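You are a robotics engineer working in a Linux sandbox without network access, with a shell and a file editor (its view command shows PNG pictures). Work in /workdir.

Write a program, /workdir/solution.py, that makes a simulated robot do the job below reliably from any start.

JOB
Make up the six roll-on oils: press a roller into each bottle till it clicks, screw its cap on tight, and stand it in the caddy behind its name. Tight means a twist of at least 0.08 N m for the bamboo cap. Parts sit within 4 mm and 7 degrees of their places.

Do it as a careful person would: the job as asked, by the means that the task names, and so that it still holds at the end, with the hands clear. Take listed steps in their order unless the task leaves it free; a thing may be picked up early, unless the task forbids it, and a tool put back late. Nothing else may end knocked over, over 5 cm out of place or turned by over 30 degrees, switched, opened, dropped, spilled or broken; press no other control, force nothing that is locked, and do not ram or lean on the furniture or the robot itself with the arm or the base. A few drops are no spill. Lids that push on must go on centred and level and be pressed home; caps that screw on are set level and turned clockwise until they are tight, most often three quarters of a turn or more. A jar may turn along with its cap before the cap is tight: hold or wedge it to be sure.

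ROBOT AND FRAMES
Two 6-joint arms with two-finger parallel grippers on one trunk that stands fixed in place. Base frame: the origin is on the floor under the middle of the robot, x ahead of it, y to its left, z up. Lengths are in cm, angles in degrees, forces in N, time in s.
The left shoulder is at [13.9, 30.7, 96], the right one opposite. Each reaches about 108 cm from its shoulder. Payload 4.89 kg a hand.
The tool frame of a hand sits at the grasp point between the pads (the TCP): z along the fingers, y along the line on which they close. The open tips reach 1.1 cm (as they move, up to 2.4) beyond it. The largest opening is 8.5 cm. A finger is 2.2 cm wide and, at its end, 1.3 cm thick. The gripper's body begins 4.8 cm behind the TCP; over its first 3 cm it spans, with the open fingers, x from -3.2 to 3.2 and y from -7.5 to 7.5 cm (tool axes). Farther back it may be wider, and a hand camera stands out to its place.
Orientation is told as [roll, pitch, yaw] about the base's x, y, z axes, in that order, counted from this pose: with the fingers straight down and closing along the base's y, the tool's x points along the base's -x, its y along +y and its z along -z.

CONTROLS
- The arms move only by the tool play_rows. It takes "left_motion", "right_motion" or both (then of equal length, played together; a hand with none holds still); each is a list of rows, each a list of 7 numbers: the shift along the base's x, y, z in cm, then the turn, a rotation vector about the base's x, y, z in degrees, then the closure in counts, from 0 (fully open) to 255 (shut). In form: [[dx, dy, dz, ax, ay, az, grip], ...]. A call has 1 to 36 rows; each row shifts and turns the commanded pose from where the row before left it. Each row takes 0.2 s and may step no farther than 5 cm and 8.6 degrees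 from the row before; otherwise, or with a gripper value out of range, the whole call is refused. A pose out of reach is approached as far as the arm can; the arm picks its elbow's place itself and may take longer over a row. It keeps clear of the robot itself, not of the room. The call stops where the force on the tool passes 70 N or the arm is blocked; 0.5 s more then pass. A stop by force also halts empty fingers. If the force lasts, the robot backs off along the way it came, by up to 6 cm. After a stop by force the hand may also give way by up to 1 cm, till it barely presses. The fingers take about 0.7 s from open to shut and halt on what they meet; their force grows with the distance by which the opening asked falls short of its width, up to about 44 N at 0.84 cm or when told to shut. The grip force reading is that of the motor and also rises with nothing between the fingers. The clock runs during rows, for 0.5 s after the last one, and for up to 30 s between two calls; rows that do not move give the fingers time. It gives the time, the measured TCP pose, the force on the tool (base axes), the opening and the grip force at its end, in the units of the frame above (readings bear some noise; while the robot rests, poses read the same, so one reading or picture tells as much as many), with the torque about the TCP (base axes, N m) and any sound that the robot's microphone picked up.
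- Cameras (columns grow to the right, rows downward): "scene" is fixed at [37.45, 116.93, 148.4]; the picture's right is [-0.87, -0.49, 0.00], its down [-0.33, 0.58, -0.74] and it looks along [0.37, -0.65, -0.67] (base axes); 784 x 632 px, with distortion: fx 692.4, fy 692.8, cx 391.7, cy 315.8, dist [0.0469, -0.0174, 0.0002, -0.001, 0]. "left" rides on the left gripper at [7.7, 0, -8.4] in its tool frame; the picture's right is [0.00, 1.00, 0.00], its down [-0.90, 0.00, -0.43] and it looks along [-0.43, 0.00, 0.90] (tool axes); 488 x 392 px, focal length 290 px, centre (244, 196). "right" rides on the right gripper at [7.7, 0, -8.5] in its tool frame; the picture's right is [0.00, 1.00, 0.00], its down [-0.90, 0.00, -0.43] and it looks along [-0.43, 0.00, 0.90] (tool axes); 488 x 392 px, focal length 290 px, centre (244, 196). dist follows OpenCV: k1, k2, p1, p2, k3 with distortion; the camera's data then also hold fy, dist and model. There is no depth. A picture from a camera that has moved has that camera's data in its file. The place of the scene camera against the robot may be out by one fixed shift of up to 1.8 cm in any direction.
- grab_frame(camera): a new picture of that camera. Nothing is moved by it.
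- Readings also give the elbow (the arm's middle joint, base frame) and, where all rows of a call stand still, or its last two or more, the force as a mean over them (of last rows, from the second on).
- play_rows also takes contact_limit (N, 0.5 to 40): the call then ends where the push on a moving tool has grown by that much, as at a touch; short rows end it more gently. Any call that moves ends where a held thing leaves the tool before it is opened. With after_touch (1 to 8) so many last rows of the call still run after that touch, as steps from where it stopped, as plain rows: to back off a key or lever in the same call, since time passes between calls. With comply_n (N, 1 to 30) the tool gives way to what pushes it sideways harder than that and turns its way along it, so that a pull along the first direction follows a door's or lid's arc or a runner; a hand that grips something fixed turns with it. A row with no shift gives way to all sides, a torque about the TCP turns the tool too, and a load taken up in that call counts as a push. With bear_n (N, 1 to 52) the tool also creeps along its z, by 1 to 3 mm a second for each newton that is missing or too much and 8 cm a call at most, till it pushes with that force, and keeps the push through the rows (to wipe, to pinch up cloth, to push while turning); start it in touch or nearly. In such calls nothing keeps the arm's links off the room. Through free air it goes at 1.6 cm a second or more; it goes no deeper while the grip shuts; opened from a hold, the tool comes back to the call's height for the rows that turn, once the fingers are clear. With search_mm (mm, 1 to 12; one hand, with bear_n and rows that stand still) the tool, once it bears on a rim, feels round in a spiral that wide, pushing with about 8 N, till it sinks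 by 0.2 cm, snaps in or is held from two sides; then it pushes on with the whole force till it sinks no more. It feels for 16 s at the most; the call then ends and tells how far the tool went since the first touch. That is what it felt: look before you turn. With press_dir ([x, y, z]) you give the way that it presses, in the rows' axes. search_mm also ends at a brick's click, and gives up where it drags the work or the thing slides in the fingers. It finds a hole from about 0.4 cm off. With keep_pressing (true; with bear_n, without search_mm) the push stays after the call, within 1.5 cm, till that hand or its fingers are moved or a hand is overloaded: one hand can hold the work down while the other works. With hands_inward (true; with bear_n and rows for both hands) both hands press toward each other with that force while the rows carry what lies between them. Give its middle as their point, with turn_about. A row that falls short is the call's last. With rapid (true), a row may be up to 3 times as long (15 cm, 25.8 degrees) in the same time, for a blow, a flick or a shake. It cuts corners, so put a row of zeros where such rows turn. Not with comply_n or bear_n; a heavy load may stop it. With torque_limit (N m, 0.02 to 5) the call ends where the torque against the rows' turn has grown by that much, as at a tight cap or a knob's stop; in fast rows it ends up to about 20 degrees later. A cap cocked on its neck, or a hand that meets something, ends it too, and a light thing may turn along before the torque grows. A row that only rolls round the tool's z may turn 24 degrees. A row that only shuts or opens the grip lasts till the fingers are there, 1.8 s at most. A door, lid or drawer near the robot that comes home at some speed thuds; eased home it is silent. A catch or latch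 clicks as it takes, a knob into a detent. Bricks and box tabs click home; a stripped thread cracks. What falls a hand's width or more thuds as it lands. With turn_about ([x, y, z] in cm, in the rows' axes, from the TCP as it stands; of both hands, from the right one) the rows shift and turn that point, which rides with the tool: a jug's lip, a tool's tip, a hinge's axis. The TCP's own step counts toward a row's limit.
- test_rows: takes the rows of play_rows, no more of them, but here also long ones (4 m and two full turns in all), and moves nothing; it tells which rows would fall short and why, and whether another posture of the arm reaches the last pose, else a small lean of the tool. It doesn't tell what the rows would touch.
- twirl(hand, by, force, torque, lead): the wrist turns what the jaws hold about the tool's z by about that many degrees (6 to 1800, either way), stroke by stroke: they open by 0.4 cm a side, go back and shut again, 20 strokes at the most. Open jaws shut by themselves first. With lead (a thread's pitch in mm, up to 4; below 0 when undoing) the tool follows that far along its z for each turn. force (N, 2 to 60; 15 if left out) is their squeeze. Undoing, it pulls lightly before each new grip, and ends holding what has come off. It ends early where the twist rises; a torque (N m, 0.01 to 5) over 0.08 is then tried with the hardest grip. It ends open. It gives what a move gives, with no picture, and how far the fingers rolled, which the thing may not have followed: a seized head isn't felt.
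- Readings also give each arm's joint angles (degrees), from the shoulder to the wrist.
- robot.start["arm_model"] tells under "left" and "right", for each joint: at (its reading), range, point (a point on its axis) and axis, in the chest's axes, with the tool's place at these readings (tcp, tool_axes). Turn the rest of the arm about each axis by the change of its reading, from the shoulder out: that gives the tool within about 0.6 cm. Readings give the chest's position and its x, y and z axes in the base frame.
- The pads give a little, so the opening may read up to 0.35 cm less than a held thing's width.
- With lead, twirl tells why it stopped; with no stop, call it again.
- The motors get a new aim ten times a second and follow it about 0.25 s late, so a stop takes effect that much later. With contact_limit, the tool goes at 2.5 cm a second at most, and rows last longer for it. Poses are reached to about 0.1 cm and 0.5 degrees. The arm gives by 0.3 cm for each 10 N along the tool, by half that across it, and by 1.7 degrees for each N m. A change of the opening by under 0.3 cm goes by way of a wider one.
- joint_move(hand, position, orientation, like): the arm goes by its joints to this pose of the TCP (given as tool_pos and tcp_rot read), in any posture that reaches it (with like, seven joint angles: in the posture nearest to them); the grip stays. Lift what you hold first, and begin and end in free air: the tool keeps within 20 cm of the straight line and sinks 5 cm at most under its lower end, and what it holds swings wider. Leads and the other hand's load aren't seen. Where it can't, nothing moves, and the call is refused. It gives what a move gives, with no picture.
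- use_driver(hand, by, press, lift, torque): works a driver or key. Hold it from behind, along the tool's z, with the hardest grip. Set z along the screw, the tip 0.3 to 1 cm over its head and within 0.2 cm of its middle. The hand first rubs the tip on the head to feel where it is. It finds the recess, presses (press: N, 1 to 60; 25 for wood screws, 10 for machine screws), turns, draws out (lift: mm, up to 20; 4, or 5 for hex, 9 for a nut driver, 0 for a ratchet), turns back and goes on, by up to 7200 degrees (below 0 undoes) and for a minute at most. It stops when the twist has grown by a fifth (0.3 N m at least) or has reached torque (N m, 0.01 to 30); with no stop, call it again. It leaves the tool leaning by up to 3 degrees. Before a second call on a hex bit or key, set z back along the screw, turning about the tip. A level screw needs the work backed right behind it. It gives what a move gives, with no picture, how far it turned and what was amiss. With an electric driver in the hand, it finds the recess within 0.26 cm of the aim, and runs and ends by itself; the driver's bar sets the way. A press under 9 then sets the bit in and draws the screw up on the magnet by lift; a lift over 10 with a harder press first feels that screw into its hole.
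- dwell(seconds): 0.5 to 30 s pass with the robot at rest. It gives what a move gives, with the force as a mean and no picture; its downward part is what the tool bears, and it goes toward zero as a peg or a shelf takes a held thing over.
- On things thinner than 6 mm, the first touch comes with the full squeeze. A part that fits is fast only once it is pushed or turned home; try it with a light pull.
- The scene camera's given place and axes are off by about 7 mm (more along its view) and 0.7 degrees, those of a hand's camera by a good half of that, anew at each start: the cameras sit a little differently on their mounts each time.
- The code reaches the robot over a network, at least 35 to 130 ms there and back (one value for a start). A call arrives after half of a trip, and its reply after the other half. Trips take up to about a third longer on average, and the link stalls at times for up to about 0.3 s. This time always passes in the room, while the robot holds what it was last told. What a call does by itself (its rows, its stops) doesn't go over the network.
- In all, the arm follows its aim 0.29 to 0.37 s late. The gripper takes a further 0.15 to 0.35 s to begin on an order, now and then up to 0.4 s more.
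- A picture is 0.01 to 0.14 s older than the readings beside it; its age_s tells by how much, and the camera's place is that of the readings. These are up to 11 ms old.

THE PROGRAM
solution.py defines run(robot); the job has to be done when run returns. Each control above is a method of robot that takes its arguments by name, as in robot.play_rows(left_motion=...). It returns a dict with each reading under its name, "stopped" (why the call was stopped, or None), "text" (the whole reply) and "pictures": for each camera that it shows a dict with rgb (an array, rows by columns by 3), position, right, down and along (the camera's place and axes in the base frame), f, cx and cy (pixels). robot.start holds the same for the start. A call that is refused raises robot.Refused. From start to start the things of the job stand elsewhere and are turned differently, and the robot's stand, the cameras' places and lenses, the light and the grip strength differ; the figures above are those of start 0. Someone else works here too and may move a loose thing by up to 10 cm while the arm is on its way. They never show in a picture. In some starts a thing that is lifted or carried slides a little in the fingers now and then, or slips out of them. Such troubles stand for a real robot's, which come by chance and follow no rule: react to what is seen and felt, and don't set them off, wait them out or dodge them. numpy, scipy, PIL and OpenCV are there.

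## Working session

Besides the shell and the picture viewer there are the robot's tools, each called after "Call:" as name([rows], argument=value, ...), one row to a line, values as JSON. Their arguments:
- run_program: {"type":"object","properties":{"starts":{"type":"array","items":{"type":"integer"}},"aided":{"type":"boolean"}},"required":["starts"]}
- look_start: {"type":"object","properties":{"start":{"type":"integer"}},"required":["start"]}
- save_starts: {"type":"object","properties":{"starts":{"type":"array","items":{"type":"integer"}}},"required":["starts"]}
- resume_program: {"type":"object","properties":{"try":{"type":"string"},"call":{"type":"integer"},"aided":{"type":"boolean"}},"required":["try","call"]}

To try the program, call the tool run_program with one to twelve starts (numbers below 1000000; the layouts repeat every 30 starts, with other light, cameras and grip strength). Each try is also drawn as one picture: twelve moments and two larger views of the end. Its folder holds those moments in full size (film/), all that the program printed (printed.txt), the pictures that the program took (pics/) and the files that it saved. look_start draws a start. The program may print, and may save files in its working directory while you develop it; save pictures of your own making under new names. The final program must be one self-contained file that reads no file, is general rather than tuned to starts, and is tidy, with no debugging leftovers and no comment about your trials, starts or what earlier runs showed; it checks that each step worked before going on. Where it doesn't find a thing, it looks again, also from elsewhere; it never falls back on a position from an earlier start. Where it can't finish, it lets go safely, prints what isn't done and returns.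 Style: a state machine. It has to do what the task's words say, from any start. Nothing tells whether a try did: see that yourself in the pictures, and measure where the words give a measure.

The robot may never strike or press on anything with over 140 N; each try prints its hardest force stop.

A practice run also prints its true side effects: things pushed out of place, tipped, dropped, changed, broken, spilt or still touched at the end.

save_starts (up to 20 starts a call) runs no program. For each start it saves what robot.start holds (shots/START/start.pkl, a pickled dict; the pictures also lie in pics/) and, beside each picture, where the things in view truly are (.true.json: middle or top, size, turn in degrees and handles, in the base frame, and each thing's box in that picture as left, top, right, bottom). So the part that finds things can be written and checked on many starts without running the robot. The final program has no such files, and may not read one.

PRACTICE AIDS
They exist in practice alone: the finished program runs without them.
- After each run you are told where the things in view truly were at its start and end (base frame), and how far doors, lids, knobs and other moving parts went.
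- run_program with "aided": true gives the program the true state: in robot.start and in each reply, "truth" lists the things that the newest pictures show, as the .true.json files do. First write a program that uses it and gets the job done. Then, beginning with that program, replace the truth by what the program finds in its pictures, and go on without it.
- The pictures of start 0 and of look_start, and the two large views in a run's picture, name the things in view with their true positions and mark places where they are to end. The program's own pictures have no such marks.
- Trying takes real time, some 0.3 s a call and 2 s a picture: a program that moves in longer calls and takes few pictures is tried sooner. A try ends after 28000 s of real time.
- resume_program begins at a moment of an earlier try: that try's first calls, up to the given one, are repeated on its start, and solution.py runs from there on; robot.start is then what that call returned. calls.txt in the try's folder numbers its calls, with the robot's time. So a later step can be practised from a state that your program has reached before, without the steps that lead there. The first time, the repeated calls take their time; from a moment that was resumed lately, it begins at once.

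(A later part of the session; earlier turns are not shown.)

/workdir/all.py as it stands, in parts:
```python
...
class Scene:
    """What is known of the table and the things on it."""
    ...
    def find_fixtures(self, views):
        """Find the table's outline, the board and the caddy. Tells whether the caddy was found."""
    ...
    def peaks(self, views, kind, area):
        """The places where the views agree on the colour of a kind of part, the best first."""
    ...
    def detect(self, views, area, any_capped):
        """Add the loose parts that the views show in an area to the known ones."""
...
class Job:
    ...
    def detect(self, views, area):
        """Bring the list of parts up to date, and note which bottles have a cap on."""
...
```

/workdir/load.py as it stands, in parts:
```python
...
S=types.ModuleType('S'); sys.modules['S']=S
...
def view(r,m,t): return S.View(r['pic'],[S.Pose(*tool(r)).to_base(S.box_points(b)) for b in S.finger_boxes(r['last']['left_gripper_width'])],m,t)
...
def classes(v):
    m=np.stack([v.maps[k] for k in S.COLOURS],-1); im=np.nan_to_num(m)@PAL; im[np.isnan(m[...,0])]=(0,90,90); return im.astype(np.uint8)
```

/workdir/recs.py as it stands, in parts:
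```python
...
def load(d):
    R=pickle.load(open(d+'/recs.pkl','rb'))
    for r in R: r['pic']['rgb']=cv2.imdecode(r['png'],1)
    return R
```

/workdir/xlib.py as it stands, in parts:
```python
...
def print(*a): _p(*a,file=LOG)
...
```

Call:
run_program(starts=[6,8,10,11,12,13,14,15,16,17,18,19], aided=true)

```text
start 6: the program ran to its end; ended at 1557 s after 656 calls; force stops 0; side effects: none; picture: runs/014_start6/film.png
truly, at the start (base frame, cm): walnut oil caddy middle [90.8, 51.4, 75.6], turned -80.0 degrees; red roll-on bottle middle [75.9, 46.5, 77.7], turned -78.0 degrees; orange roll-on bottle middle [69.9, 65.6, 77.7], turned 32.0 degrees; yellow roll-on bottle middle [77.4, 36.8, 77.7], turned -37.0 degrees; green roll-on bottle middle [70.4, 37.9, 77.7], turned -110.0 degrees; blue roll-on bottle middle [68.7, 46.8, 77.7], turned -116.0 degrees; purple roll-on bottle middle [80.6, 51.6, 77.7], turned -68.0 degrees; roller insert middle [90.1, 75.5, 75.1], turned -153.0 degrees; bamboo cap middle [69.5, 33.0, 75.6], turned -102.0 degrees; roller insert middle [80.5, 62.4, 75.1], turned -139.0 degrees; bamboo cap middle [65.3, 27.2, 75.6], turned -98.0 degrees; roller insert middle [76.2, 92.9, 75.1], turned -145.0 degrees; bamboo cap middle [83.6, 20.0, 75.6], turned -24.0 degrees; roller insert middle [73.9, 50.5, 75.1], turned -14.0 degrees; bamboo cap middle [83.2, 26.3, 75.6], turned -74.0 degrees; roller insert middle [74.5, 62.1, 75.1], turned 39.0 degrees
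truly, at the end (base frame, cm): walnut oil caddy middle [90.8, 51.4, 75.6], turned -80.0 degrees; red roll-on bottle middle [89.8, 65.5, 78.7], turned -64.0 degrees; orange roll-on bottle middle [90.6, 60.0, 78.7], turned 63.0 degrees; yellow roll-on bottle middle [91.6, 54.5, 78.7], turned -22.0 degrees; green roll-on bottle middle [92.5, 48.9, 78.7], turned -82.0 degrees; blue roll-on bottle middle [93.4, 43.4, 78.7], turned -71.0 degrees; purple roll-on bottle middle [94.5, 37.9, 78.7], turned -83.0 degrees; bamboo cap middle [92.5, 48.9, 82.8], turned 31.0 degrees; bamboo cap middle [93.4, 43.4, 82.8], turned 37.0 degrees; bamboo cap middle [89.8, 65.5, 82.8], turned 88.0 degrees; bamboo cap middle [94.5, 37.9, 82.8], turned 31.0 degrees; bamboo cap middle [90.6, 60.0, 82.8], turned 42.0 degrees; bamboo cap middle [91.6, 54.5, 82.8], turned 22.0 degrees; roller holder middle [75.5, 80.5, 74.9], turned -90.0 degrees
6 of 6 oils are made up and stand in the caddy.

start 8: the program ran to its end; ended at 1536 s after 667 calls; force stops 0; side effects: none; picture: runs/014_start8/film.png
truly, at the start (base frame, cm): walnut oil caddy middle [91.6, 51.0, 75.6], turned -92.0 degrees; red roll-on bottle middle [77.6, 47.9, 77.7], turned 98.0 degrees; orange roll-on bottle middle [73.5, 61.1, 77.7], turned -126.0 degrees; yellow roll-on bottle middle [74.8, 41.5, 77.7], turned -55.0 degrees; green roll-on bottle middle [63.4, 47.6, 77.7], turned -65.0 degrees; blue roll-on bottle middle [72.9, 53.0, 77.7], turned -122.0 degrees; purple roll-on bottle middle [81.3, 53.6, 77.7], turned -105.0 degrees; roller insert middle [77.0, 70.3, 75.1], turned 99.0 degrees; bamboo cap middle [64.2, 37.6, 75.6], turned -138.0 degrees; roller insert middle [68.5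, 62.7, 75.1], turned -138.0 degrees; bamboo cap middle [63.3, 27.3, 75.6], turned -98.0 degrees; roller insert middle [80.9, 70.7, 75.1], turned -119.0 degrees; bamboo cap middle [85.8, 30.1, 75.6], turned -111.0 degrees; roller insert middle [82.2, 62.3, 75.1], turned -3.0 degrees; bamboo cap middle [82.3, 39.0, 75.6], turned 180.0 degrees; roller insert middle [62.7, 84.2, 75.1], turned 83.0 degrees
truly, at the end (base frame, cm): walnut oil caddy middle [91.6, 51.0, 75.6], turned -92.0 degrees; red roll-on bottle middle [93.3, 65.0, 78.7], turned 38.0 degrees; orange roll-on bottle middle [93.2, 59.3, 78.7], turned -112.0 degrees; yellow roll-on bottle middle [92.9, 53.7, 78.7], turned -57.0 degrees; green roll-on bottle middle [92.8, 48.1, 78.7], turned -35.0 degrees; blue roll-on bottle middle [92.6, 42.6, 78.7], turned -87.0 degrees; purple roll-on bottle middle [92.4, 37.1, 78.7], turned -121.0 degrees; bamboo cap middle [92.6, 42.6, 82.8], turned -31.0 degrees; bamboo cap middle [92.8, 48.1, 82.8], turned 18.0 degrees; bamboo cap middle [92.4, 37.1, 82.8], turned -63.0 degrees; bamboo cap middle [93.3, 65.0, 82.8], turned -106.0 degrees; bamboo cap middle [92.9, 53.7, 82.8], turned 59.0 degrees; bamboo cap middle [93.2, 59.3, 82.8], turned 11.0 degrees; roller holder middle [75.5, 80.5, 74.9], turned -90.0 degrees
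6 of 6 oils are made up and stand in the caddy.

start 10: the program ran to its end; ended at 1576 s after 676 calls; force stops 0; side effects: none; picture: runs/014_start10/film.png
truly, at the start (base frame, cm): walnut oil caddy middle [94.1, 53.4, 75.6], turned -90.0 degrees; red roll-on bottle middle [84.1, 60.8, 77.7], turned -54.0 degrees; orange roll-on bottle middle [67.7, 65.3, 77.7], turned -129.0 degrees; yellow roll-on bottle middle [74.8, 48.9, 77.7], turned -58.0 degrees; green roll-on bottle middle [66.0, 46.4, 77.7], turned 121.0 degrees; blue roll-on bottle middle [68.7, 52.8, 77.7], turned 49.0 degrees; purple roll-on bottle middle [76.2, 59.3, 77.7], turned -90.0 degrees; roller insert middle [86.2, 47.6, 75.1], turned 154.0 degrees; bamboo cap middle [75.7, 42.8, 75.6], turned -102.0 degrees; roller insert middle [65.1, 59.4, 75.1], turned -172.0 degrees; bamboo cap middle [65.0, 23.9, 75.6], turned -104.0 degrees; roller insert middle [67.8, 72.0, 75.1], turned -158.0 degrees; bamboo cap middle [80.0, 11.5, 75.6], turned -100.0 degrees; roller insert middle [77.8, 68.7, 75.1], turned -165.0 degrees; bamboo cap middle [72.2, 37.7, 75.6], turned 101.0 degrees; roller insert middle [76.5, 92.7, 75.1], turned -45.0 degrees
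truly, at the end (base frame, cm): walnut oil caddy middle [94.1, 53.4, 75.6], turned -90.0 degrees; red roll-on bottle middle [95.2, 67.5, 78.7], turned -68.0 degrees; orange roll-on bottle middle [95.3, 61.7, 78.7], turned -121.0 degrees; yellow roll-on bottle middle [95.3, 56.2, 78.7], turned -64.0 degrees; green roll-on bottle middle [95.2, 50.6, 78.7], turned 149.0 degrees; blue roll-on bottle middle [95.2, 45.0, 78.7], turned 78.0 degrees; purple roll-on bottle middle [95.2, 39.4, 78.7], turned -124.0 degrees; bamboo cap middle [95.2, 39.4, 82.8], turned -106.0 degrees; bamboo cap middle [95.2, 50.6, 82.8], turned 14.0 degrees; bamboo cap middle [95.3, 61.7, 82.8], turned 30.0 degrees; bamboo cap middle [95.2, 45.0, 82.8], turned -154.0 degrees; bamboo cap middle [95.3, 56.2, 82.8], turned -27.0 degrees; bamboo cap middle [95.2, 67.5, 82.8], turned -62.0 degrees; tall bamboo frame middle [84.2, -18.0, 75.5], turned 180.0 degrees; roller holder middle [75.5, 80.5, 74.9], turned -90.0 degrees
6 of 6 oils are made up and stand in the caddy.

start 11: the program ran to its end; ended at 1725 s after 754 calls; force stops 0; side effects: none; picture: runs/014_start11/film.png
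truly, at the start (base frame, cm): walnut oil caddy middle [94.4, 50.4, 75.6], turned -88.0 degrees; red roll-on bottle middle [81.1, 55.8, 77.7], turned -62.0 degrees; orange roll-on bottle middle [70.0, 62.8, 77.7], turned -150.0 degrees; yellow roll-on bottle middle [76.1, 44.6, 77.7], turned 170.0 degrees; green roll-on bottle middle [68.9, 41.0, 77.7], turned -51.0 degrees; blue roll-on bottle middle [74.7, 49.9, 77.7], turned -118.0 degrees; purple roll-on bottle middle [76.5, 63.2, 77.7], turned -77.0 degrees; roller insert middle [80.6, 68.5, 75.1], turned 41.0 degrees; bamboo cap middle [83.9, 35.5, 75.6], turned -91.0 degrees; roller insert middle [66.8, 52.8, 75.1], turned -42.0 degrees; bamboo cap middle [72.5, 30.5, 75.6], turned -66.0 degrees; roller insert middle [64.6, 96.0, 75.1], turned -107.0 degrees; bamboo cap middle [85.9, 10.1, 75.6], turned 10.0 degrees; roller insert middle [70.2, 67.8, 75.1], turned -14.0 degrees; bamboo cap middle [91.2, 27.4, 75.6], turned -68.0 degrees; roller insert middle [81.1, 92.5, 75.1], turned -108.0 degrees
truly, at the end (base frame, cm): walnut oil caddy middle [94.4, 50.4, 75.6], turned -88.0 degrees; red roll-on bottle middle [95.1, 64.4, 78.7], turned -64.0 degrees; orange roll-on bottle middle [95.3, 58.9, 78.7], turned -180.0 degrees; yellow roll-on bottle middle [95.6, 53.2, 78.7], turned -131.0 degrees; green roll-on bottle middle [95.7, 47.7, 78.7], turned -5.0 degrees; blue roll-on bottle middle [95.9, 42.0, 78.7], turned -73.0 degrees; purple roll-on bottle middle [96.0, 36.5, 78.7], turned -107.0 degrees; bamboo cap middle [96.0, 36.5, 82.8], turned -17.0 degrees; bamboo cap middle [95.3, 58.9, 82.8], turned 120.0 degrees; bamboo cap middle [95.7, 47.7, 82.8], turned 158.0 degrees; bamboo cap middle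 [95.1, 64.4, 82.8], turned 67.0 degrees; bamboo cap middle [95.9, 42.0, 82.8], turned 54.0 degrees; bamboo cap middle [95.6, 53.2, 82.8], turned 68.0 degrees; roller holder middle [75.5, 80.5, 74.9], turned -90.0 degrees
SEAT_CAP: the left fingers didn't close on a cap.
6 of 6 oils are made up and stand in the caddy.

start 12: the program ran to its end; ended at 1720 s after 765 calls; force stops 0; side effects: none; picture: runs/014_start12/film.png
truly, at the start (base frame, cm): walnut oil caddy middle [90.5, 48.4, 75.6], turned -93.0 degrees; red roll-on bottle middle [81.0, 51.1, 77.7], turned -53.0 degrees; orange roll-on bottle middle [64.6, 50.2, 77.7], turned -81.0 degrees; yellow roll-on bottle middle [79.9, 42.5, 77.7], turned -90.0 degrees; green roll-on bottle middle [69.4, 43.7, 77.7], turned -52.0 degrees; blue roll-on bottle middle [75.3, 55.9, 77.7], turned -75.0 degrees; purple roll-on bottle middle [81.3, 60.1, 77.7], turned 22.0 degrees; roller insert middle [90.8, 71.0, 75.1], turned 118.0 degrees; bamboo cap middle [64.3, 36.3, 75.6], turned -85.0 degrees; roller insert middle [64.7, 55.9, 75.1], turned 20.0 degrees; bamboo cap middle [85.0, 22.5, 75.6], turned -61.0 degrees; roller insert middle [91.8, 97.5, 75.1], turned -133.0 degrees; bamboo cap middle [69.5, 21.5, 75.6], turned 61.0 degrees; roller insert middle [70.8, 58.1, 75.1], turned -82.0 degrees; bamboo cap middle [81.3, 31.7, 75.6], turned -99.0 degrees; roller insert middle [68.1, 69.2, 75.1], turned 97.0 degrees
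truly, at the end (base frame, cm): walnut oil caddy middle [90.5, 48.4, 75.6], turned -93.0 degrees; red roll-on bottle middle [92.6, 62.3, 78.7], turned -100.0 degrees; orange roll-on bottle middle [64.7, 50.6, 77.7], turned -91.0 degrees; yellow roll-on bottle middle [91.9, 51.2, 78.7], turned -89.0 degrees; green roll-on bottle middle [91.6, 45.5, 78.7], turned -30.0 degrees; blue roll-on bottle middle [91.2, 40.1, 78.7], turned -45.0 degrees; purple roll-on bottle middle [90.9, 34.3, 78.7], turned -56.0 degrees; bamboo cap middle [64.3, 36.3, 75.6], turned -85.0 degrees; bamboo cap middle [90.9, 34.3, 82.8], turned -32.0 degrees; roller insert middle [91.8, 97.5, 75.1], turned -133.0 degrees; bamboo cap middle [91.6, 45.5, 82.8], turned 178.0 degrees; bamboo cap middle [92.6, 62.3, 82.8], turned -10.0 degrees; bamboo cap middle [91.9, 51.2, 82.8], turned -15.0 degrees; bamboo cap middle [91.2, 40.1, 82.8], turned -48.0 degrees; roller holder middle [75.5, 80.5, 74.9], turned -90.0 degrees
SEAT_CAP: the left fingers didn't close on a cap.
STOW: the oil is no longer in the fingers.
CLAMP: the bottle is no longer in the fingers.
Not done for the orange oil: roller, cap and caddy.
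5 of 6 oils are made up and stand in the caddy.

start 13: the program ran to its end; ended at 1792 s after 774 calls; force stops 0; side effects: none; picture: runs/014_start13/film.png
truly, at the start (base frame, cm): walnut oil caddy middle [91.1, 56.7, 75.6], turned -89.0 degrees; red roll-on bottle middle [82.7, 53.7, 77.7], turned -64.0 degrees; orange roll-on bottle middle [75.6, 67.6, 77.7], turned -77.0 degrees; yellow roll-on bottle middle [75.4, 46.4, 77.7], turned -5.0 degrees; green roll-on bottle middle [71.1, 41.9, 77.7], turned -94.0 degrees; blue roll-on bottle middle [75.9, 55.5, 77.7], turned -62.0 degrees; purple roll-on bottle middle [81.2, 65.1, 77.7], turned -45.0 degrees; roller insert middle [68.8, 69.3, 75.1], turned 46.0 degrees; bamboo cap middle [65.2, 40.8, 75.6], turned -59.0 degrees; roller insert middle [84.4, 78.9, 75.1], turned -41.0 degrees; bamboo cap middle [68.9, 35.2, 75.6], turned -94.0 degrees; roller insert middle [66.8, 94.6, 75.1], turned -30.0 degrees; bamboo cap middle [83.1, 17.1, 75.6], turned -180.0 degrees; roller insert middle [83.9, 75.0, 75.1], turned -78.0 degrees; bamboo cap middle [85.9, 29.6, 75.6], turned -53.0 degrees; roller insert middle [64.6, 82.7, 75.1], turned -51.0 degrees
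truly, at the end (base frame, cm): walnut oil caddy middle [91.1, 56.7, 75.6], turned -89.0 degrees; red roll-on bottle middle [91.9, 70.9, 78.7], turned -94.0 degrees; orange roll-on bottle middle [92.0, 65.2, 78.7], turned -62.0 degrees; yellow roll-on bottle middle [92.2, 59.6, 78.7], turned 22.0 degrees; green roll-on bottle middle [92.4, 54.0, 78.7], turned -64.0 degrees; blue roll-on bottle middle [92.6, 48.5, 78.7], turned -34.0 degrees; purple roll-on bottle middle [92.7, 42.8, 78.7], turned -45.0 degrees; bamboo cap middle [92.4, 54.0, 82.8], turned 46.0 degrees; bamboo cap middle [92.6, 48.5, 82.8], turned -6.0 degrees; bamboo cap middle [92.2, 59.6, 82.8], turned -49.0 degrees; bamboo cap middle [91.9, 70.9, 82.8], turned 43.0 degrees; bamboo cap middle [92.7, 42.8, 82.8], turned 14.0 degrees; bamboo cap middle [92.0, 65.2, 82.8], turned 60.0 degrees; roller holder middle [75.5, 80.5, 74.9], turned -90.0 degrees
SEAT_CAP: the left fingers didn't close on a cap.
6 of 6 oils are made up and stand in the caddy.

start 14: the program ran to its end; ended at 1816 s after 761 calls; force stops 0; side effects: none; picture: runs/014_start14/film.png
truly, at the start (base frame, cm): walnut oil caddy middle [89.6, 49.8, 75.6], turned -83.0 degrees; red roll-on bottle middle [75.4, 51.1, 77.7], turned -93.0 degrees; orange roll-on bottle middle [71.0, 63.2, 77.7], turned 135.0 degrees; yellow roll-on bottle middle [74.1, 41.0, 77.7], turned -4.0 degrees; green roll-on bottle middle [68.2, 45.6, 77.7], turned -105.0 degrees; blue roll-on bottle middle [80.3, 45.6, 77.7], turned -89.0 degrees; purple roll-on bottle middle [74.8, 58.3, 77.7], turned -171.0 degrees; roller insert middle [94.2, 71.3, 75.1], turned -67.0 degrees; bamboo cap middle [68.6, 37.4, 75.6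], turned -90.0 degrees; roller insert middle [66.2, 59.6, 75.1], turned -19.0 degrees; bamboo cap middle [68.6, 27.3, 75.6], turned -89.0 degrees; roller insert middle [63.3, 78.6, 75.1], turned -7.0 degrees; bamboo cap middle [83.7, 10.8, 75.6], turned -79.0 degrees; roller insert middle [70.5, 57.7, 75.1], turned 29.0 degrees; bamboo cap middle [75.2, 31.9, 75.6], turned -90.0 degrees; roller insert middle [83.0, 82.7, 75.1], turned -88.0 degrees
truly, at the end (base frame, cm): walnut oil caddy middle [89.6, 49.8, 75.6], turned -83.0 degrees; red roll-on bottle middle [89.1, 64.0, 78.7], turned -78.0 degrees; orange roll-on bottle middle [89.8, 58.3, 78.7], turned 164.0 degrees; yellow roll-on bottle middle [90.4, 52.8, 78.7], turned -6.0 degrees; green roll-on bottle middle [91.0, 47.3, 78.7], turned -62.0 degrees; blue roll-on bottle middle [91.8, 41.7, 78.7], turned -88.0 degrees; purple roll-on bottle middle [92.4, 36.0, 78.7], turned -37.0 degrees; bamboo cap middle [89.8, 58.3, 82.8], turned 0.0 degrees; bamboo cap middle [92.4, 36.0, 82.9], turned -55.0 degrees; bamboo cap middle [91.0, 47.3, 82.8], turned 69.0 degrees; bamboo cap middle [89.1, 64.0, 82.9], turned 50.0 degrees; bamboo cap middle [91.8, 41.7, 82.8], turned 74.0 degrees; bamboo cap middle [90.4, 52.8, 82.8], turned 89.0 degrees; roller holder middle [75.5, 80.5, 74.9], turned -90.0 degrees
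CLAMP: the bottle is no longer in the fingers.
6 of 6 oils are made up and stand in the caddy.

start 15: the program ran to its end; ended at 1753 s after 720 calls; force stops 0; side effects: none; picture: runs/014_start15/film.png
truly, at the start (base frame, cm): walnut oil caddy middle [93.1, 48.5, 75.6], turned -108.0 degrees; red roll-on bottle middle [80.7, 54.0, 77.7], turned -61.0 degrees; orange roll-on bottle middle [69.0, 62.3, 77.7], turned -121.0 degrees; yellow roll-on bottle middle [76.6, 38.3, 77.7], turned -30.0 degrees; green roll-on bottle middle [68.9, 37.6, 77.7], turned 31.0 degrees; blue roll-on bottle middle [65.4, 47.3, 77.7], turned -97.0 degrees; purple roll-on bottle middle [77.0, 61.3, 77.7], turned -93.0 degrees; roller insert middle [83.9, 72.7, 75.1], turned 173.0 degrees; bamboo cap middle [70.6, 32.1, 75.6], turned -116.0 degrees; roller insert middle [90.0, 83.2, 75.1], turned -177.0 degrees; bamboo cap middle [67.3, 20.2, 75.6], turned -163.0 degrees; roller insert middle [62.8, 71.6, 75.1], turned -123.0 degrees; bamboo cap middle [63.4, 29.5, 75.6], turned -61.0 degrees; roller insert middle [80.3, 66.6, 75.1], turned -94.0 degrees; bamboo cap middle [79.6, 32.3, 75.6], turned -61.0 degrees; roller insert middle [65.2, 67.5, 75.1], turned 116.0 degrees
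truly, at the end (base frame, cm): walnut oil caddy middle [93.1, 48.5, 75.6], turned -108.0 degrees; red roll-on bottle middle [98.5, 61.5, 78.7], turned -64.0 degrees; orange roll-on bottle middle [96.7, 56.2, 78.7], turned -121.0 degrees; yellow roll-on bottle middle [95.1, 50.8, 78.7], turned -32.0 degrees; green roll-on bottle middle [93.3, 45.5, 78.7], turned 43.0 degrees; blue roll-on bottle middle [91.7, 40.0, 78.7], turned -83.0 degrees; purple roll-on bottle middle [90.0, 34.7, 78.7], turned -169.0 degrees; bamboo cap middle [90.0, 34.7, 82.8], turned 2.0 degrees; bamboo cap middle [93.3, 45.5, 82.8], turned -75.0 degrees; bamboo cap middle [91.7, 40.0, 82.8], turned 29.0 degrees; bamboo cap middle [95.1, 50.8, 82.8], turned 27.0 degrees; bamboo cap middle [98.5, 61.5, 82.9], turned -81.0 degrees; bamboo cap middle [96.7, 56.2, 82.8], turned 15.0 degrees; roller holder middle [75.5, 80.5, 74.9], turned -90.0 degrees
SEAT_CAP: the left fingers didn't close on a cap.
6 of 6 oils are made up and stand in the caddy.

start 16: the program ran to its end; ended at 1617 s after 663 calls; force stops 0; side effects: none; picture: runs/014_start16/film.png
truly, at the start (base frame, cm): walnut oil caddy middle [90.1, 48.6, 75.6], turned -88.0 degrees; red roll-on bottle middle [78.0, 55.9, 77.7], turned 140.0 degrees; orange roll-on bottle middle [78.6, 67.4, 77.7], turned -118.0 degrees; yellow roll-on bottle middle [80.5, 41.4, 77.7], turned 107.0 degrees; green roll-on bottle middle [74.8, 45.2, 77.7], turned 167.0 degrees; blue roll-on bottle middle [67.7, 45.6, 77.7], turned -114.0 degrees; purple roll-on bottle middle [77.8, 60.5, 77.7], turned -90.0 degrees; roller insert middle [82.0, 50.6, 75.1], turned 23.0 degrees; bamboo cap middle [73.2, 31.3, 75.6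], turned -82.0 degrees; roller insert middle [98.0, 70.4, 75.1], turned 20.0 degrees; bamboo cap middle [84.0, 16.1, 75.6], turned -101.0 degrees; roller insert middle [71.2, 97.4, 75.1], turned 144.0 degrees; bamboo cap middle [81.9, 9.1, 75.6], turned -18.0 degrees; roller insert middle [84.1, 80.2, 75.1], turned 1.0 degrees; bamboo cap middle [89.3, 23.6, 75.6], turned -123.0 degrees; roller insert middle [82.4, 56.6, 75.1], turned -84.0 degrees
truly, at the end (base frame, cm): walnut oil caddy middle [90.1, 48.6, 75.6], turned -88.0 degrees; red roll-on bottle middle [90.7, 62.7, 78.7], turned 179.0 degrees; orange roll-on bottle middle [91.0, 57.1, 78.7], turned -104.0 degrees; yellow roll-on bottle middle [91.3, 51.4, 78.7], turned 95.0 degrees; green roll-on bottle middle [91.4, 45.9, 78.7], turned -154.0 degrees; blue roll-on bottle middle [91.8, 40.2, 78.7], turned -68.0 degrees; purple roll-on bottle middle [92.0, 34.8, 78.7], turned -170.0 degrees; bamboo cap middle [92.0, 34.8, 82.8], turned -10.0 degrees; bamboo cap middle [90.7, 62.7, 82.8], turned 47.0 degrees; bamboo cap middle [91.8, 40.2, 82.9], turned 123.0 degrees; bamboo cap middle [91.3, 51.4, 82.8], turned -61.0 degrees; bamboo cap middle [91.0, 57.1, 82.8], turned 14.0 degrees; bamboo cap middle [91.4, 45.9, 82.8], turned 25.0 degrees; roller holder middle [75.5, 80.5, 74.9], turned -90.0 degrees
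6 of 6 oils are made up and stand in the caddy.

start 17: the program ran to its end; ended at 1514 s after 667 calls; force stops 0; side effects: none; picture: runs/014_start17/film.png
truly, at the start (base frame, cm): walnut oil caddy middle [89.7, 48.0, 75.6], turned -89.0 degrees; red roll-on bottle middle [74.5, 47.9, 77.7], turned -85.0 degrees; orange roll-on bottle middle [80.7, 68.9, 77.7], turned -150.0 degrees; yellow roll-on bottle middle [79.5, 47.4, 77.7], turned -27.0 degrees; green roll-on bottle middle [69.8, 35.2, 77.7], turned -88.0 degrees; blue roll-on bottle middle [68.1, 50.9, 77.7], turned 159.0 degrees; purple roll-on bottle middle [74.1, 63.9, 77.7], turned 126.0 degrees; roller insert middle [73.8, 69.2, 75.1], turned -142.0 degrees; bamboo cap middle [74.9, 36.9, 75.6], turned -84.0 degrees; roller insert middle [75.9, 57.8, 75.1], turned 41.0 degrees; bamboo cap middle [66.0, 23.8, 75.6], turned -116.0 degrees; roller insert middle [64.7, 62.0, 75.1], turned 123.0 degrees; bamboo cap middle [71.3, 14.0, 75.6], turned -68.0 degrees; roller insert middle [100.5, 61.5, 75.1], turned 166.0 degrees; bamboo cap middle [81.9, 36.3, 75.6], turned 87.0 degrees; roller insert middle [65.6, 75.7, 75.1], turned -76.0 degrees
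truly, at the end (base frame, cm): walnut oil caddy middle [89.7, 48.0, 75.6], turned -89.0 degrees; red roll-on bottle middle [90.6, 62.1, 78.7], turned -56.0 degrees; orange roll-on bottle middle [90.8, 56.4, 78.7], turned -165.0 degrees; yellow roll-on bottle middle [90.9, 50.9, 78.7], turned 4.0 degrees; green roll-on bottle middle [91.0, 45.2, 78.7], turned -43.0 degrees; blue roll-on bottle middle [91.1, 39.6, 78.7], turned -171.0 degrees; purple roll-on bottle middle [91.1, 34.1, 78.7], turned 100.0 degrees; bamboo cap middle [90.6, 62.1, 82.8], turned 35.0 degrees; bamboo cap middle [91.1, 39.6, 82.8], turned 4.0 degrees; bamboo cap middle [91.0, 45.2, 82.8], turned -160.0 degrees; bamboo cap middle [90.8, 56.4, 82.8], turned 176.0 degrees; bamboo cap middle [90.9, 50.9, 82.8], turned 28.0 degrees; bamboo cap middle [91.1, 34.1, 82.8], turned -124.0 degrees; clay saucer middle [67.0, -26.0, 74.6], turned -90.0 degrees; tall bamboo frame middle [84.2, -18.0, 75.5], turned 180.0 degrees; roller holder middle [75.5, 80.5, 74.9], turned -90.0 degrees
6 of 6 oils are made up and stand in the caddy.

start 18: the program ran to its end; ended at 1545 s after 652 calls; force stops 0; side effects: none; picture: runs/014_start18/film.png
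truly, at the start (base frame, cm): walnut oil caddy middle [88.7, 50.6, 75.6], turned -89.0 degrees; red roll-on bottle middle [76.8, 52.3, 77.7], turned -38.0 degrees; orange roll-on bottle middle [69.2, 67.3, 77.7], turned -74.0 degrees; yellow roll-on bottle middle [78.5, 45.9, 77.7], turned -168.0 degrees; green roll-on bottle middle [71.6, 47.5, 77.7], turned 136.0 degrees; blue roll-on bottle middle [65.8, 48.0, 77.7], turned -103.0 degrees; purple roll-on bottle middle [72.9, 57.4, 77.7], turned -68.0 degrees; roller insert middle [93.4, 73.7, 75.1], turned -27.0 degrees; bamboo cap middle [66.9, 30.8, 75.6], turned -24.0 degrees; roller insert middle [83.5, 78.4, 75.1], turned -178.0 degrees; bamboo cap middle [72.2, 24.2, 75.6], turned -103.0 degrees; roller insert middle [98.2, 59.2, 75.1], turned 32.0 degrees; bamboo cap middle [77.3, 12.1, 75.6], turned -123.0 degrees; roller insert middle [74.5, 66.4, 75.1], turned -176.0 degrees; bamboo cap middle [69.2, 41.6, 75.6], turned -127.0 degrees; roller insert middle [87.0, 77.0, 75.1], turned 152.0 degrees
truly, at the end (base frame, cm): walnut oil caddy middle [88.7, 50.6, 75.6], turned -89.0 degrees; red roll-on bottle middle [89.5, 64.6, 78.7], turned -7.0 degrees; orange roll-on bottle middle [89.7, 59.1, 78.7], turned -58.0 degrees; yellow roll-on bottle middle [89.8, 53.4, 78.7], turned -125.0 degrees; green roll-on bottle middle [89.9, 47.8, 78.7], turned 166.0 degrees; blue roll-on bottle middle [90.1, 42.2, 78.7], turned -79.0 degrees; purple roll-on bottle middle [90.1, 36.7, 78.7], turned -99.0 degrees; bamboo cap middle [89.7, 59.1, 82.8], turned 78.0 degrees; bamboo cap middle [90.1, 36.7, 82.8], turned -14.0 degrees; bamboo cap middle [90.1, 42.2, 82.8], turned 7.0 degrees; bamboo cap middle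 [89.9, 47.8, 82.8], turned 9.0 degrees; bamboo cap middle [89.8, 53.4, 82.8], turned -11.0 degrees; bamboo cap middle [89.5, 64.6, 82.8], turned 0.0 degrees; roller holder middle [75.5, 80.5, 74.9], turned -90.0 degrees
6 of 6 oils are made up and stand in the caddy.

start 19: the program ran to its end; ended at 1644 s after 697 calls; force stops 0; side effects: ro roller0 on the floor; ro cap0 on the floor; ro bottle red broken; picture: runs/014_start19/film.png
truly, at the start (base frame, cm): walnut oil caddy middle [90.0, 52.3, 75.6], turned -90.0 degrees; red roll-on bottle middle [77.2, 53.0, 77.7], turned -32.0 degrees; orange roll-on bottle middle [71.8, 58.2, 77.7], turned -157.0 degrees; yellow roll-on bottle middle [73.1, 48.1, 77.7], turned -84.0 degrees; green roll-on bottle middle [71.3, 39.8, 77.7], turned -87.0 degrees; blue roll-on bottle middle [65.6, 45.5, 77.7], turned -111.0 degrees; purple roll-on bottle middle [78.7, 62.1, 77.7], turned -88.0 degrees; roller insert middle [96.5, 74.6, 75.1], turned 142.0 degrees; bamboo cap middle [83.6, 25.2, 75.6], turned -121.0 degrees; roller insert middle [76.7, 58.1, 75.1], turned -21.0 degrees; bamboo cap middle [73.1, 26.5, 75.6], turned -69.0 degrees; roller insert middle [81.9, 56.7, 75.1], turned 164.0 degrees; bamboo cap middle [83.8, 9.9, 75.6], turned -100.0 degrees; roller insert middle [76.2, 66.6, 75.1], turned -19.0 degrees; bamboo cap middle [76.4, 42.0, 75.6], turned -124.0 degrees; roller insert middle [97.7, 65.5, 75.1], turned 152.0 degrees
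truly, at the end (base frame, cm): walnut oil caddy middle [90.0, 52.3, 75.6], turned -90.0 degrees; red roll-on bottle middle [191.0, 1009.9, -6003.6], turned -66.0 degrees; orange roll-on bottle middle [91.3, 60.8, 78.7], turned -146.0 degrees; yellow roll-on bottle middle [91.1, 55.1, 78.7], turned -85.0 degrees; green roll-on bottle middle [91.2, 49.5, 78.7], turned -58.0 degrees; blue roll-on bottle middle [91.2, 43.8, 78.7], turned -81.0 degrees; purple roll-on bottle middle [91.1, 38.3, 78.7], turned -123.0 degrees; bamboo cap middle [52.1, 25.0, 1.6], turned -124.0 degrees; bamboo cap middle [91.1, 55.1, 82.8], turned 50.0 degrees; bamboo cap middle [91.2, 43.8, 82.8], turned 36.0 degrees; bamboo cap middle [91.1, 38.3, 82.8], turned -38.0 degrees; bamboo cap middle [91.3, 60.8, 82.8], turned 29.0 degrees; bamboo cap middle [91.2, 49.5, 82.8], turned 34.0 degrees; roller holder middle [75.5, 80.5, 74.9], turned -90.0 degrees
STOW: the oil is no longer in the fingers.
Not done for the red oil: caddy.
5 of 6 oils are made up and stand in the caddy.
```

```bash
cd /workdir && cat > sh.sh <<'E'
#!/bin/bash
sed -E 's/stopped in row/sir/; s/the force on the tool changed by as much as was asked.*/FORCE/; s/; the commanded pose is now the measured one//; s/array//g; s/np.float64//g' | cut -c1-${1:-200}
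E
chmod +x sh.sh; n=$(grep -n "MISHAP" runs/014_start19/log.txt | head -1 | cut -d: -f1); sed -n "$((n-16)),$((n+6))p" runs/014_start19/log.txt | ./sh.sh; echo; grep -v '^  #' runs/014_start12/log.txt | grep -E "SCENE|MISHAP|== (tidy|stow|finish)" | ./sh.sh 420
```

```text
  #225 t545.8 l 2r [63.83, 24.02, 84.09] [0.1, 0.0, 143.3] F [0.9, 0.1, 0.2] Tz -0.03 w 3.64 0.1  
  #226 t547.2 l 1r [63.82, 24.01, 84.1] [0.1, 0.0, 143.3] F [0.2, -0.4, 0.9] Tz -0.01 w 2.54 11.7  
  #227 t548.5 l 1r [63.82, 24.0, 84.1] [0.2, 0.0, 143.3] F [0.8, -0.4, 0.4] Tz 0.0 w 2.54 22.3  
  #228 t550.8 l 14r [63.79, 24.03, 84.02] [0.1, 0.2, 13.2] F [0.7, 0.4, -0.6] Tz -0.08 w 2.6 23.1 {'bear_n': 4, 'torque_limit': 0.13} ['sir 8 (left hand): the torque grew by the amount asked']
  #229 t554.0 l 13r [63.75, 23.94, 83.98] [0.0, 0.4, -11.1] F [-1.3, 0.1, 0.1] Tz 0.18 w 2.6 23.1  
  #230 t555.3 l 1r [63.75, 23.94, 83.98] [0.0, 0.4, -11.6] F [1.3, 0.5, -0.4] Tz 0.02 w 3.6 0.1  
screw 744.118 0.18 0.602
== stow call 230 red ('cap', '', ([83.6 , 25.2 , 75.53]))
  #231 t557.5 r 1r [62.85, 23.49, 77.41] [-0.7, 82.0, -150.8] F [0.1, 0.7, -0.3] Tz -0.02 w 4.66 0.0  
  #232 t559.6 r 7r [54.37, 18.43, 78.77] [-0.7, 82.0, -150.8] F [-0.5, -0.8, -0.3] Tz 0.01 w 4.66 0.0  
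  #233 t562.6 l 11r [63.78, 24.31, 87.99] [0.2, -5.3, -60.2] F [0.9, 1.4, 0.1] Tz 0.04 w 3.6 0.0  
  #234 t564.1 l 1r [63.78, 24.3, 87.99] [0.2, -5.3, -60.2] F [0.2, -0.3, 0.9] Tz 0.01 w 3.95 0.1  
  #235 t567.0 l 11r [63.76, 24.27, 83.95] [-0.3, -5.1, -59.7] F [0.2, 0.1, 0.6] Tz -0.02 w 3.95 0.1 {'contact_limit': 4} 
  #236 t568.1 l 2r [63.78, 24.16, 83.99] [-0.3, -5.1, -59.7] F [0.7, -0.2, 0.4] Tz 0.0 w 3.95 0.0  
  #237 t569.8 l 1r [63.76, 24.17, 83.98] [-0.1, -4.6, -59.7] F [-0.3, -0.9, -0.5] Tz -0.02 w 2.62 22.6  
  #238 t571.9 l 19r [71.44, 31.73, 92.99] [-0.1, -3.6, -42.6] F [0.4, -0.6, 0.3] Tz -0.03 w 0.0 18.4  ['heard: crash, thud', 'sir 8 (left hand): the held thing left the tool']
!! MISHAP stow Mishap('the oil is no longer in the fingers')
== recover call 238 None ('cap', '', ([83.6 , 25.2 , 75.53]))
  #239 t573.2 l 1r [71.48, 31.64, 92.95] [-0.1, -3.6, -42.8] F [-0.1, -0.1, -0.3] Tz -0.01 w 0.98 0.0  
  #240 t574.9 l 5r [71.47, 31.64, 92.94] [-0.1, -3.6, -42.8] F [0.1, 0.3, 0.2] Tz 0.01 w 0.98 0.0  
== survey call 240 None ('cap', '', ([83.6 , 25.2 , 75.53]))
  #241 t578.1 l 12r [65.99, 7.84, 94.36] [-0.3, 0.0, 0.1] F [0.3, 0.1, -1.6] Tz 0.01 w 0.98 0.1  
  #242 t580.0 l 1r [65.99, 7.84, 94.37] [-0.3, 0.0, 0.1] F [-0.3, -0.6, 0.6] Tz 0.0 w 8.52 0.1  

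SCENE [6, 6, 6, 0] table 74.331 edge 59.0 mount [ 0.3   0.25 -1.   -0.41  0.1  -0.05] Block(top=([90.57, 48.42, 77.53]), yaw=(266.4827996826172), size=(35.0, 8.0, 3.2)) stowed [] fallen [] cpu 20.891
!! MISHAP seat_cap Mishap("the left fingers didn't close on a cap")
SCENE [5, 6, 6, 0] table 73.978 edge 59.25 mount [ 0.3   0.1  -0.68 -0.41  0.1  -0.05] Block(top=([90.58, 48.42, 77.18]), yaw=(266.50450561523445), size=(35.0, 8.0, 3.2)) stowed [] fallen [] cpu 16.135
== stow call 187 red ('cap', '', ([77.67, 23.55, 75.53]))
== stow call 283 purple ('cap', '', ([85.05, 22.5 , 75.53]))
!! MISHAP stow Mishap('the oil is no longer in the fingers')
SCENE [4, 4, 4, 1] table 73.978 edge 59.25 mount [ 0.3   0.1  -0.68 -0.41  0.1  -0.05] Block(top=([90.57, 48.41, 77.18]), yaw=(266.4365594482421), size=(35.0, 8.0, 3.2)) stowed ['red'] fallen [] cpu 17.032
== stow call 347 purple ('oil', 'purple', ([63.4 , 13.82, 78.68]))
== stow call 446 yellow ('cap', '', ([71.88, 32.48, 75.53]))
== stow call 544 blue ('cap', '', ([70.4 , 27.32, 75.53]))
== stow call 646 green ('cap', '', ([69.52, 21.5 , 75.53]))
!! MISHAP clamp Mishap('the bottle is no longer in the fingers')
SCENE [0, 0, 0, 0] table 73.978 edge 59.25 mount [ 0.3   0.1  -0.68 -0.41  0.1  -0.05] Block(top=([90.54, 48.42, 77.18]), yaw=(266.6765594482422), size=(35.0, 8.0, 3.2)) stowed ['red', 'purple', 'yellow', 'blue', 'green'] fallen [] cpu 7.834
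SCENE [0, 0, 0, 0] table 73.978 edge 59.25 mount [ 0.3   0.1  -0.68 -0.41  0.1  -0.05] Block(top=([90.54, 48.42, 77.18]), yaw=(266.6765594482422), size=(35.0, 8.0, 3.2)) stowed ['red', 'purple', 'yellow', 'blue', 'green'] fallen [] cpu 9.291
SCENE [0, 0, 0, 0] table 73.978 edge 59.25 mount [ 0.3   0.1  -0.68 -0.41  0.1  -0.05] Block(top=([90.54, 48.42, 77.18]), yaw=(266.6765594482422), size=(35.0, 8.0, 3.2)) stowed ['red', 'purple', 'yellow', 'blue', 'green'] fallen [] cpu 9.415
== finish call 763 None ('bottle', 'orange', ([64.68, 50.2 , 77.68]))
```

```bash
cd /workdir && for d in runs/014_start*; do echo "$d: screw $(grep '^screw' $d/log.txt | awk '{printf "%d/%s/%.2f ", $2,$3,$4}') | cap $(grep '^FEEL cap' $d/log.txt | awk '{printf "%.1f ", $3}') | oil $(grep '^FEEL oil' $d/log.txt | awk '{printf "%.1f ", $3}') | roller $(grep '^FEEL roller' $d/log.txt | awk '{printf "%.1f ", $3}')"; done; grep -h -o "heard: [a-z ,]*" runs/014_start*/log.txt | sort | uniq -c
```

```text
runs/014_start10: screw 747/0.14/0.65 744/0.21/0.76 808/0.23/0.57 749/0.14/0.61 743/0.17/0.61 742/0.28/0.75  | cap -0.0 -0.0 0.4 -0.0 0.0 0.4  | oil 1.9 1.9 0.0 0.0 -0.0 0.0  | roller 0.0 0.0 0.0 0.8 -0.0 0.8 
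runs/014_start11: screw 746/0.25/0.61 742/0.48/0.71 745/0.25/0.67 744/0.25/0.65 770/0.24/0.57 741/0.34/0.58  | cap -0.0 0.5 0.5 0.5 0.4 0.4  | oil 0.0 0.0 1.9 0.0 0.0  | roller 0.0 0.0 0.8 0.0 0.0 0.0 
runs/014_start12: screw 742/0.18/0.65 743/0.24/0.61 742/0.28/0.63 743/0.24/0.58 776/0.22/0.56  | cap 0.0 0.5 0.5 0.5 0.4  | oil 0.1 -0.0 -0.0 0.0 0.0  | roller 0.0 0.8 -0.0 0.0 0.0 
runs/014_start13: screw 742/0.27/0.56 742/0.34/0.61 742/0.27/0.55 743/0.18/0.61 745/0.15/0.60 771/0.2/0.66  | cap 1.2 -0.1 1.3 -0.0 0.5 0.5  | oil 0.0 0.0 1.9 1.9 0.0  | roller 0.0 0.8 0.0 0.0 0.0 -0.0 
runs/014_start14: screw 744/0.16/0.71 750/0.16/0.62 777/0.21/0.72 742/0.18/0.64 750/0.15/0.61 742/0.31/0.65  | cap -0.0 0.4 0.0 0.0 -0.0 0.4  | oil 0.0 1.9 1.9 0.0 0.0 -0.0  | roller 0.8 -0.0 0.0 -0.0 -0.0 0.8 
runs/014_start15: screw 743/0.25/0.57 775/0.14/0.67 741/0.29/0.55 743/0.15/0.57 743/0.19/0.63 741/0.25/0.55  | cap -0.0 0.4 1.3 -0.0 1.3 0.4  | oil -0.0 0.0 0.0 -0.0 0.0  | roller 0.0 0.8 0.0 0.8 0.8 0.0 
runs/014_start16: screw 744/0.36/0.63 786/0.16/0.73 748/0.17/0.56 805/0.2/0.72 744/0.16/0.64 743/0.14/0.55  | cap -0.0 -0.1 -0.1 0.5 0.3 0.5  | oil 2.0 0.0 -0.0 0.0 -0.0 0.0  | roller 0.0 -0.0 0.0 -0.0 0.0 0.0 
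runs/014_start17: screw 781/0.3/0.68 776/0.26/0.58 775/0.19/0.68 742/0.25/0.61 742/0.27/0.67 742/0.16/0.56  | cap -0.0 -0.0 -0.0 -0.0 0.4 -0.0  | oil -0.0 -0.0 0.0 0.0 0.0 0.0  | roller 0.3 -0.0 0.0 -0.0 0.8 0.0 
runs/014_start18: screw 742/0.38/0.59 744/0.26/0.60 743/0.32/0.63 744/0.14/0.62 743/0.3/0.68 743/0.17/0.70  | cap 0.5 0.4 0.0 -0.0 0.5 -0.1  | oil -0.0 -0.0 -0.0 0.0 0.0 -0.0  | roller 0.0 0.0 -0.0 0.0 0.0 0.0 
runs/014_start19: screw 744/0.23/0.58 744/0.18/0.60 743/0.17/0.61 741/0.3/0.70 742/0.26/0.64 743/0.25/0.63  | cap -0.0 0.5 0.0 0.4 -0.1 -0.0  | oil -0.0 -0.0 0.0 0.0 0.0  | roller 0.0 -0.0 -0.0 0.0 -0.0 0.0 -0.0 
runs/014_start6: screw 743/0.36/0.63 743/0.31/0.65 742/0.36/0.60 742/0.33/0.74 741/0.32/0.62 742/0.32/0.61  | cap 0.4 0.3 0.5 -0.0 1.3 0.0  | oil 0.0 0.0 0.0 -0.0 0.0 0.0  | roller 0.0 0.0 -0.0 -0.0 0.0 0.0 
runs/014_start8: screw 742/0.29/0.70 742/0.37/0.71 770/0.21/0.57 743/0.29/0.58 742/0.3/0.70 742/0.37/0.61  | cap 0.5 0.0 -0.0 -0.0 0.4 0.4  | oil 0.0 -0.0 0.0 0.0 1.9 -0.0  | roller 0.8 0.0 0.7 0.0 0.8 -0.0 
      1 heard: crash, thud
     71 heard: snap
```

```bash
cd /workdir && cat > an4.py <<'E'
from load import *
import pickle
R=recs.load('runs/014_start12')
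idx=[i for i,r in enumerate(R) if 'job' in r and r['tag']=='survey']
i=idx[3]; j=pickle.loads(R[i]['job']); rs=R[i-13:i+1]
sc=S.Scene(); sc.table=j['table']; sc.gauged=True; sc.stowed=['red','purple','yellow','blue','green']
V=[view(r,j['mount'],j['table']) for r in rs]
print(sc.find_fixtures(V), sc.board, sc.caddy, sc.inland.max())
for k in ('bottle','cap','roller'): print(k, sc.peaks(V,k,sc.inland>1.2))
sc.detect(V,True,False); print(sc.parts)
cv2.imwrite('v/a.png',np.vstack([np.hstack([cv2.resize(r['pic']['rgb'],None,fx=.6,fy=.6) for r in rs[k:k+5]]) for k in (0,5)]+[np.hstack([cv2.resize(classes(v),None,fx=.6,fy=.6) for v in V[k:k+5]]) for k in (0,5)])[...,::-1])
E
python an4.py
```

```text
False Block(top=array([75.25, 80.5 , 75.78]), yaw=90.0, size=(13.5, 9.5, 1.8)) None 24.5
bottle [[92.5  62.5  75.98]
 [91.75 58.75 75.98]
 [89.   60.75 75.98]
 [89.75 50.   75.98]
 [88.75 63.   75.98]
 [92.5  38.25 75.98]
 [86.75 32.75 75.98]
 [89.25 34.25 75.98]
 [87.   36.25 75.98]
 [87.75 55.   75.98]
 [93.5  47.25 75.98]
 [89.   43.   75.98]
 [64.75 50.5  75.98]
 [93.75 52.   75.98]
 [92.25 31.75 75.98]
 [87.5  47.75 75.98]
 [86.75 40.5  75.98]]
cap [[64.25 36.25 75.48]
 [90.75 45.5  75.48]
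 [93.75 41.25 75.48]
 [89.25 56.75 75.48]
 [91.75 52.   75.48]
 [93.75 49.   75.48]
 [90.75 40.   75.48]
 [90.25 32.5  75.48]
 [88.75 52.75 75.48]
 [92.5  65.75 75.48]]
roller [[105.5   62.75  74.98]
 [105.    64.75  74.98]
 [105.5   45.5   74.98]
 [105.5   40.25  74.98]
 [105.5   48.25  74.98]
 [104.5   71.    74.98]
 [105.5   51.    74.98]
 [105.5   53.5   74.98]
 [ 92.    97.5   74.98]
 [103.75  77.    74.98]
 [ 65.25  51.5   74.98]]Traceback (most recent call last):
  File "/workdir/an4.py", line 10, in <module>
    sc.detect(V,True,False); print(sc.parts)
    ~~~~~~~~~^^^^^^^^^^^^^^
  File "all.py", line 646, in detect
    things = self.things()
  File "all.py", line 559, in things
    return self.parts + [self.in_hole(colour) for colour in self.stowed] + [self.work] * bool(self.work)
                         ~~~~~~~~~~~~^^^^^^^^
  File "all.py", line 555, in in_hole
    oil = standing("oil", self.caddy.place(slot(colour), HOLE_ROW) - Z * HOLE_DEPTH, colour)
                          ^^^^^^^^^^^^^^^^
AttributeError: 'NoneType' object has no attribute 'place'
```

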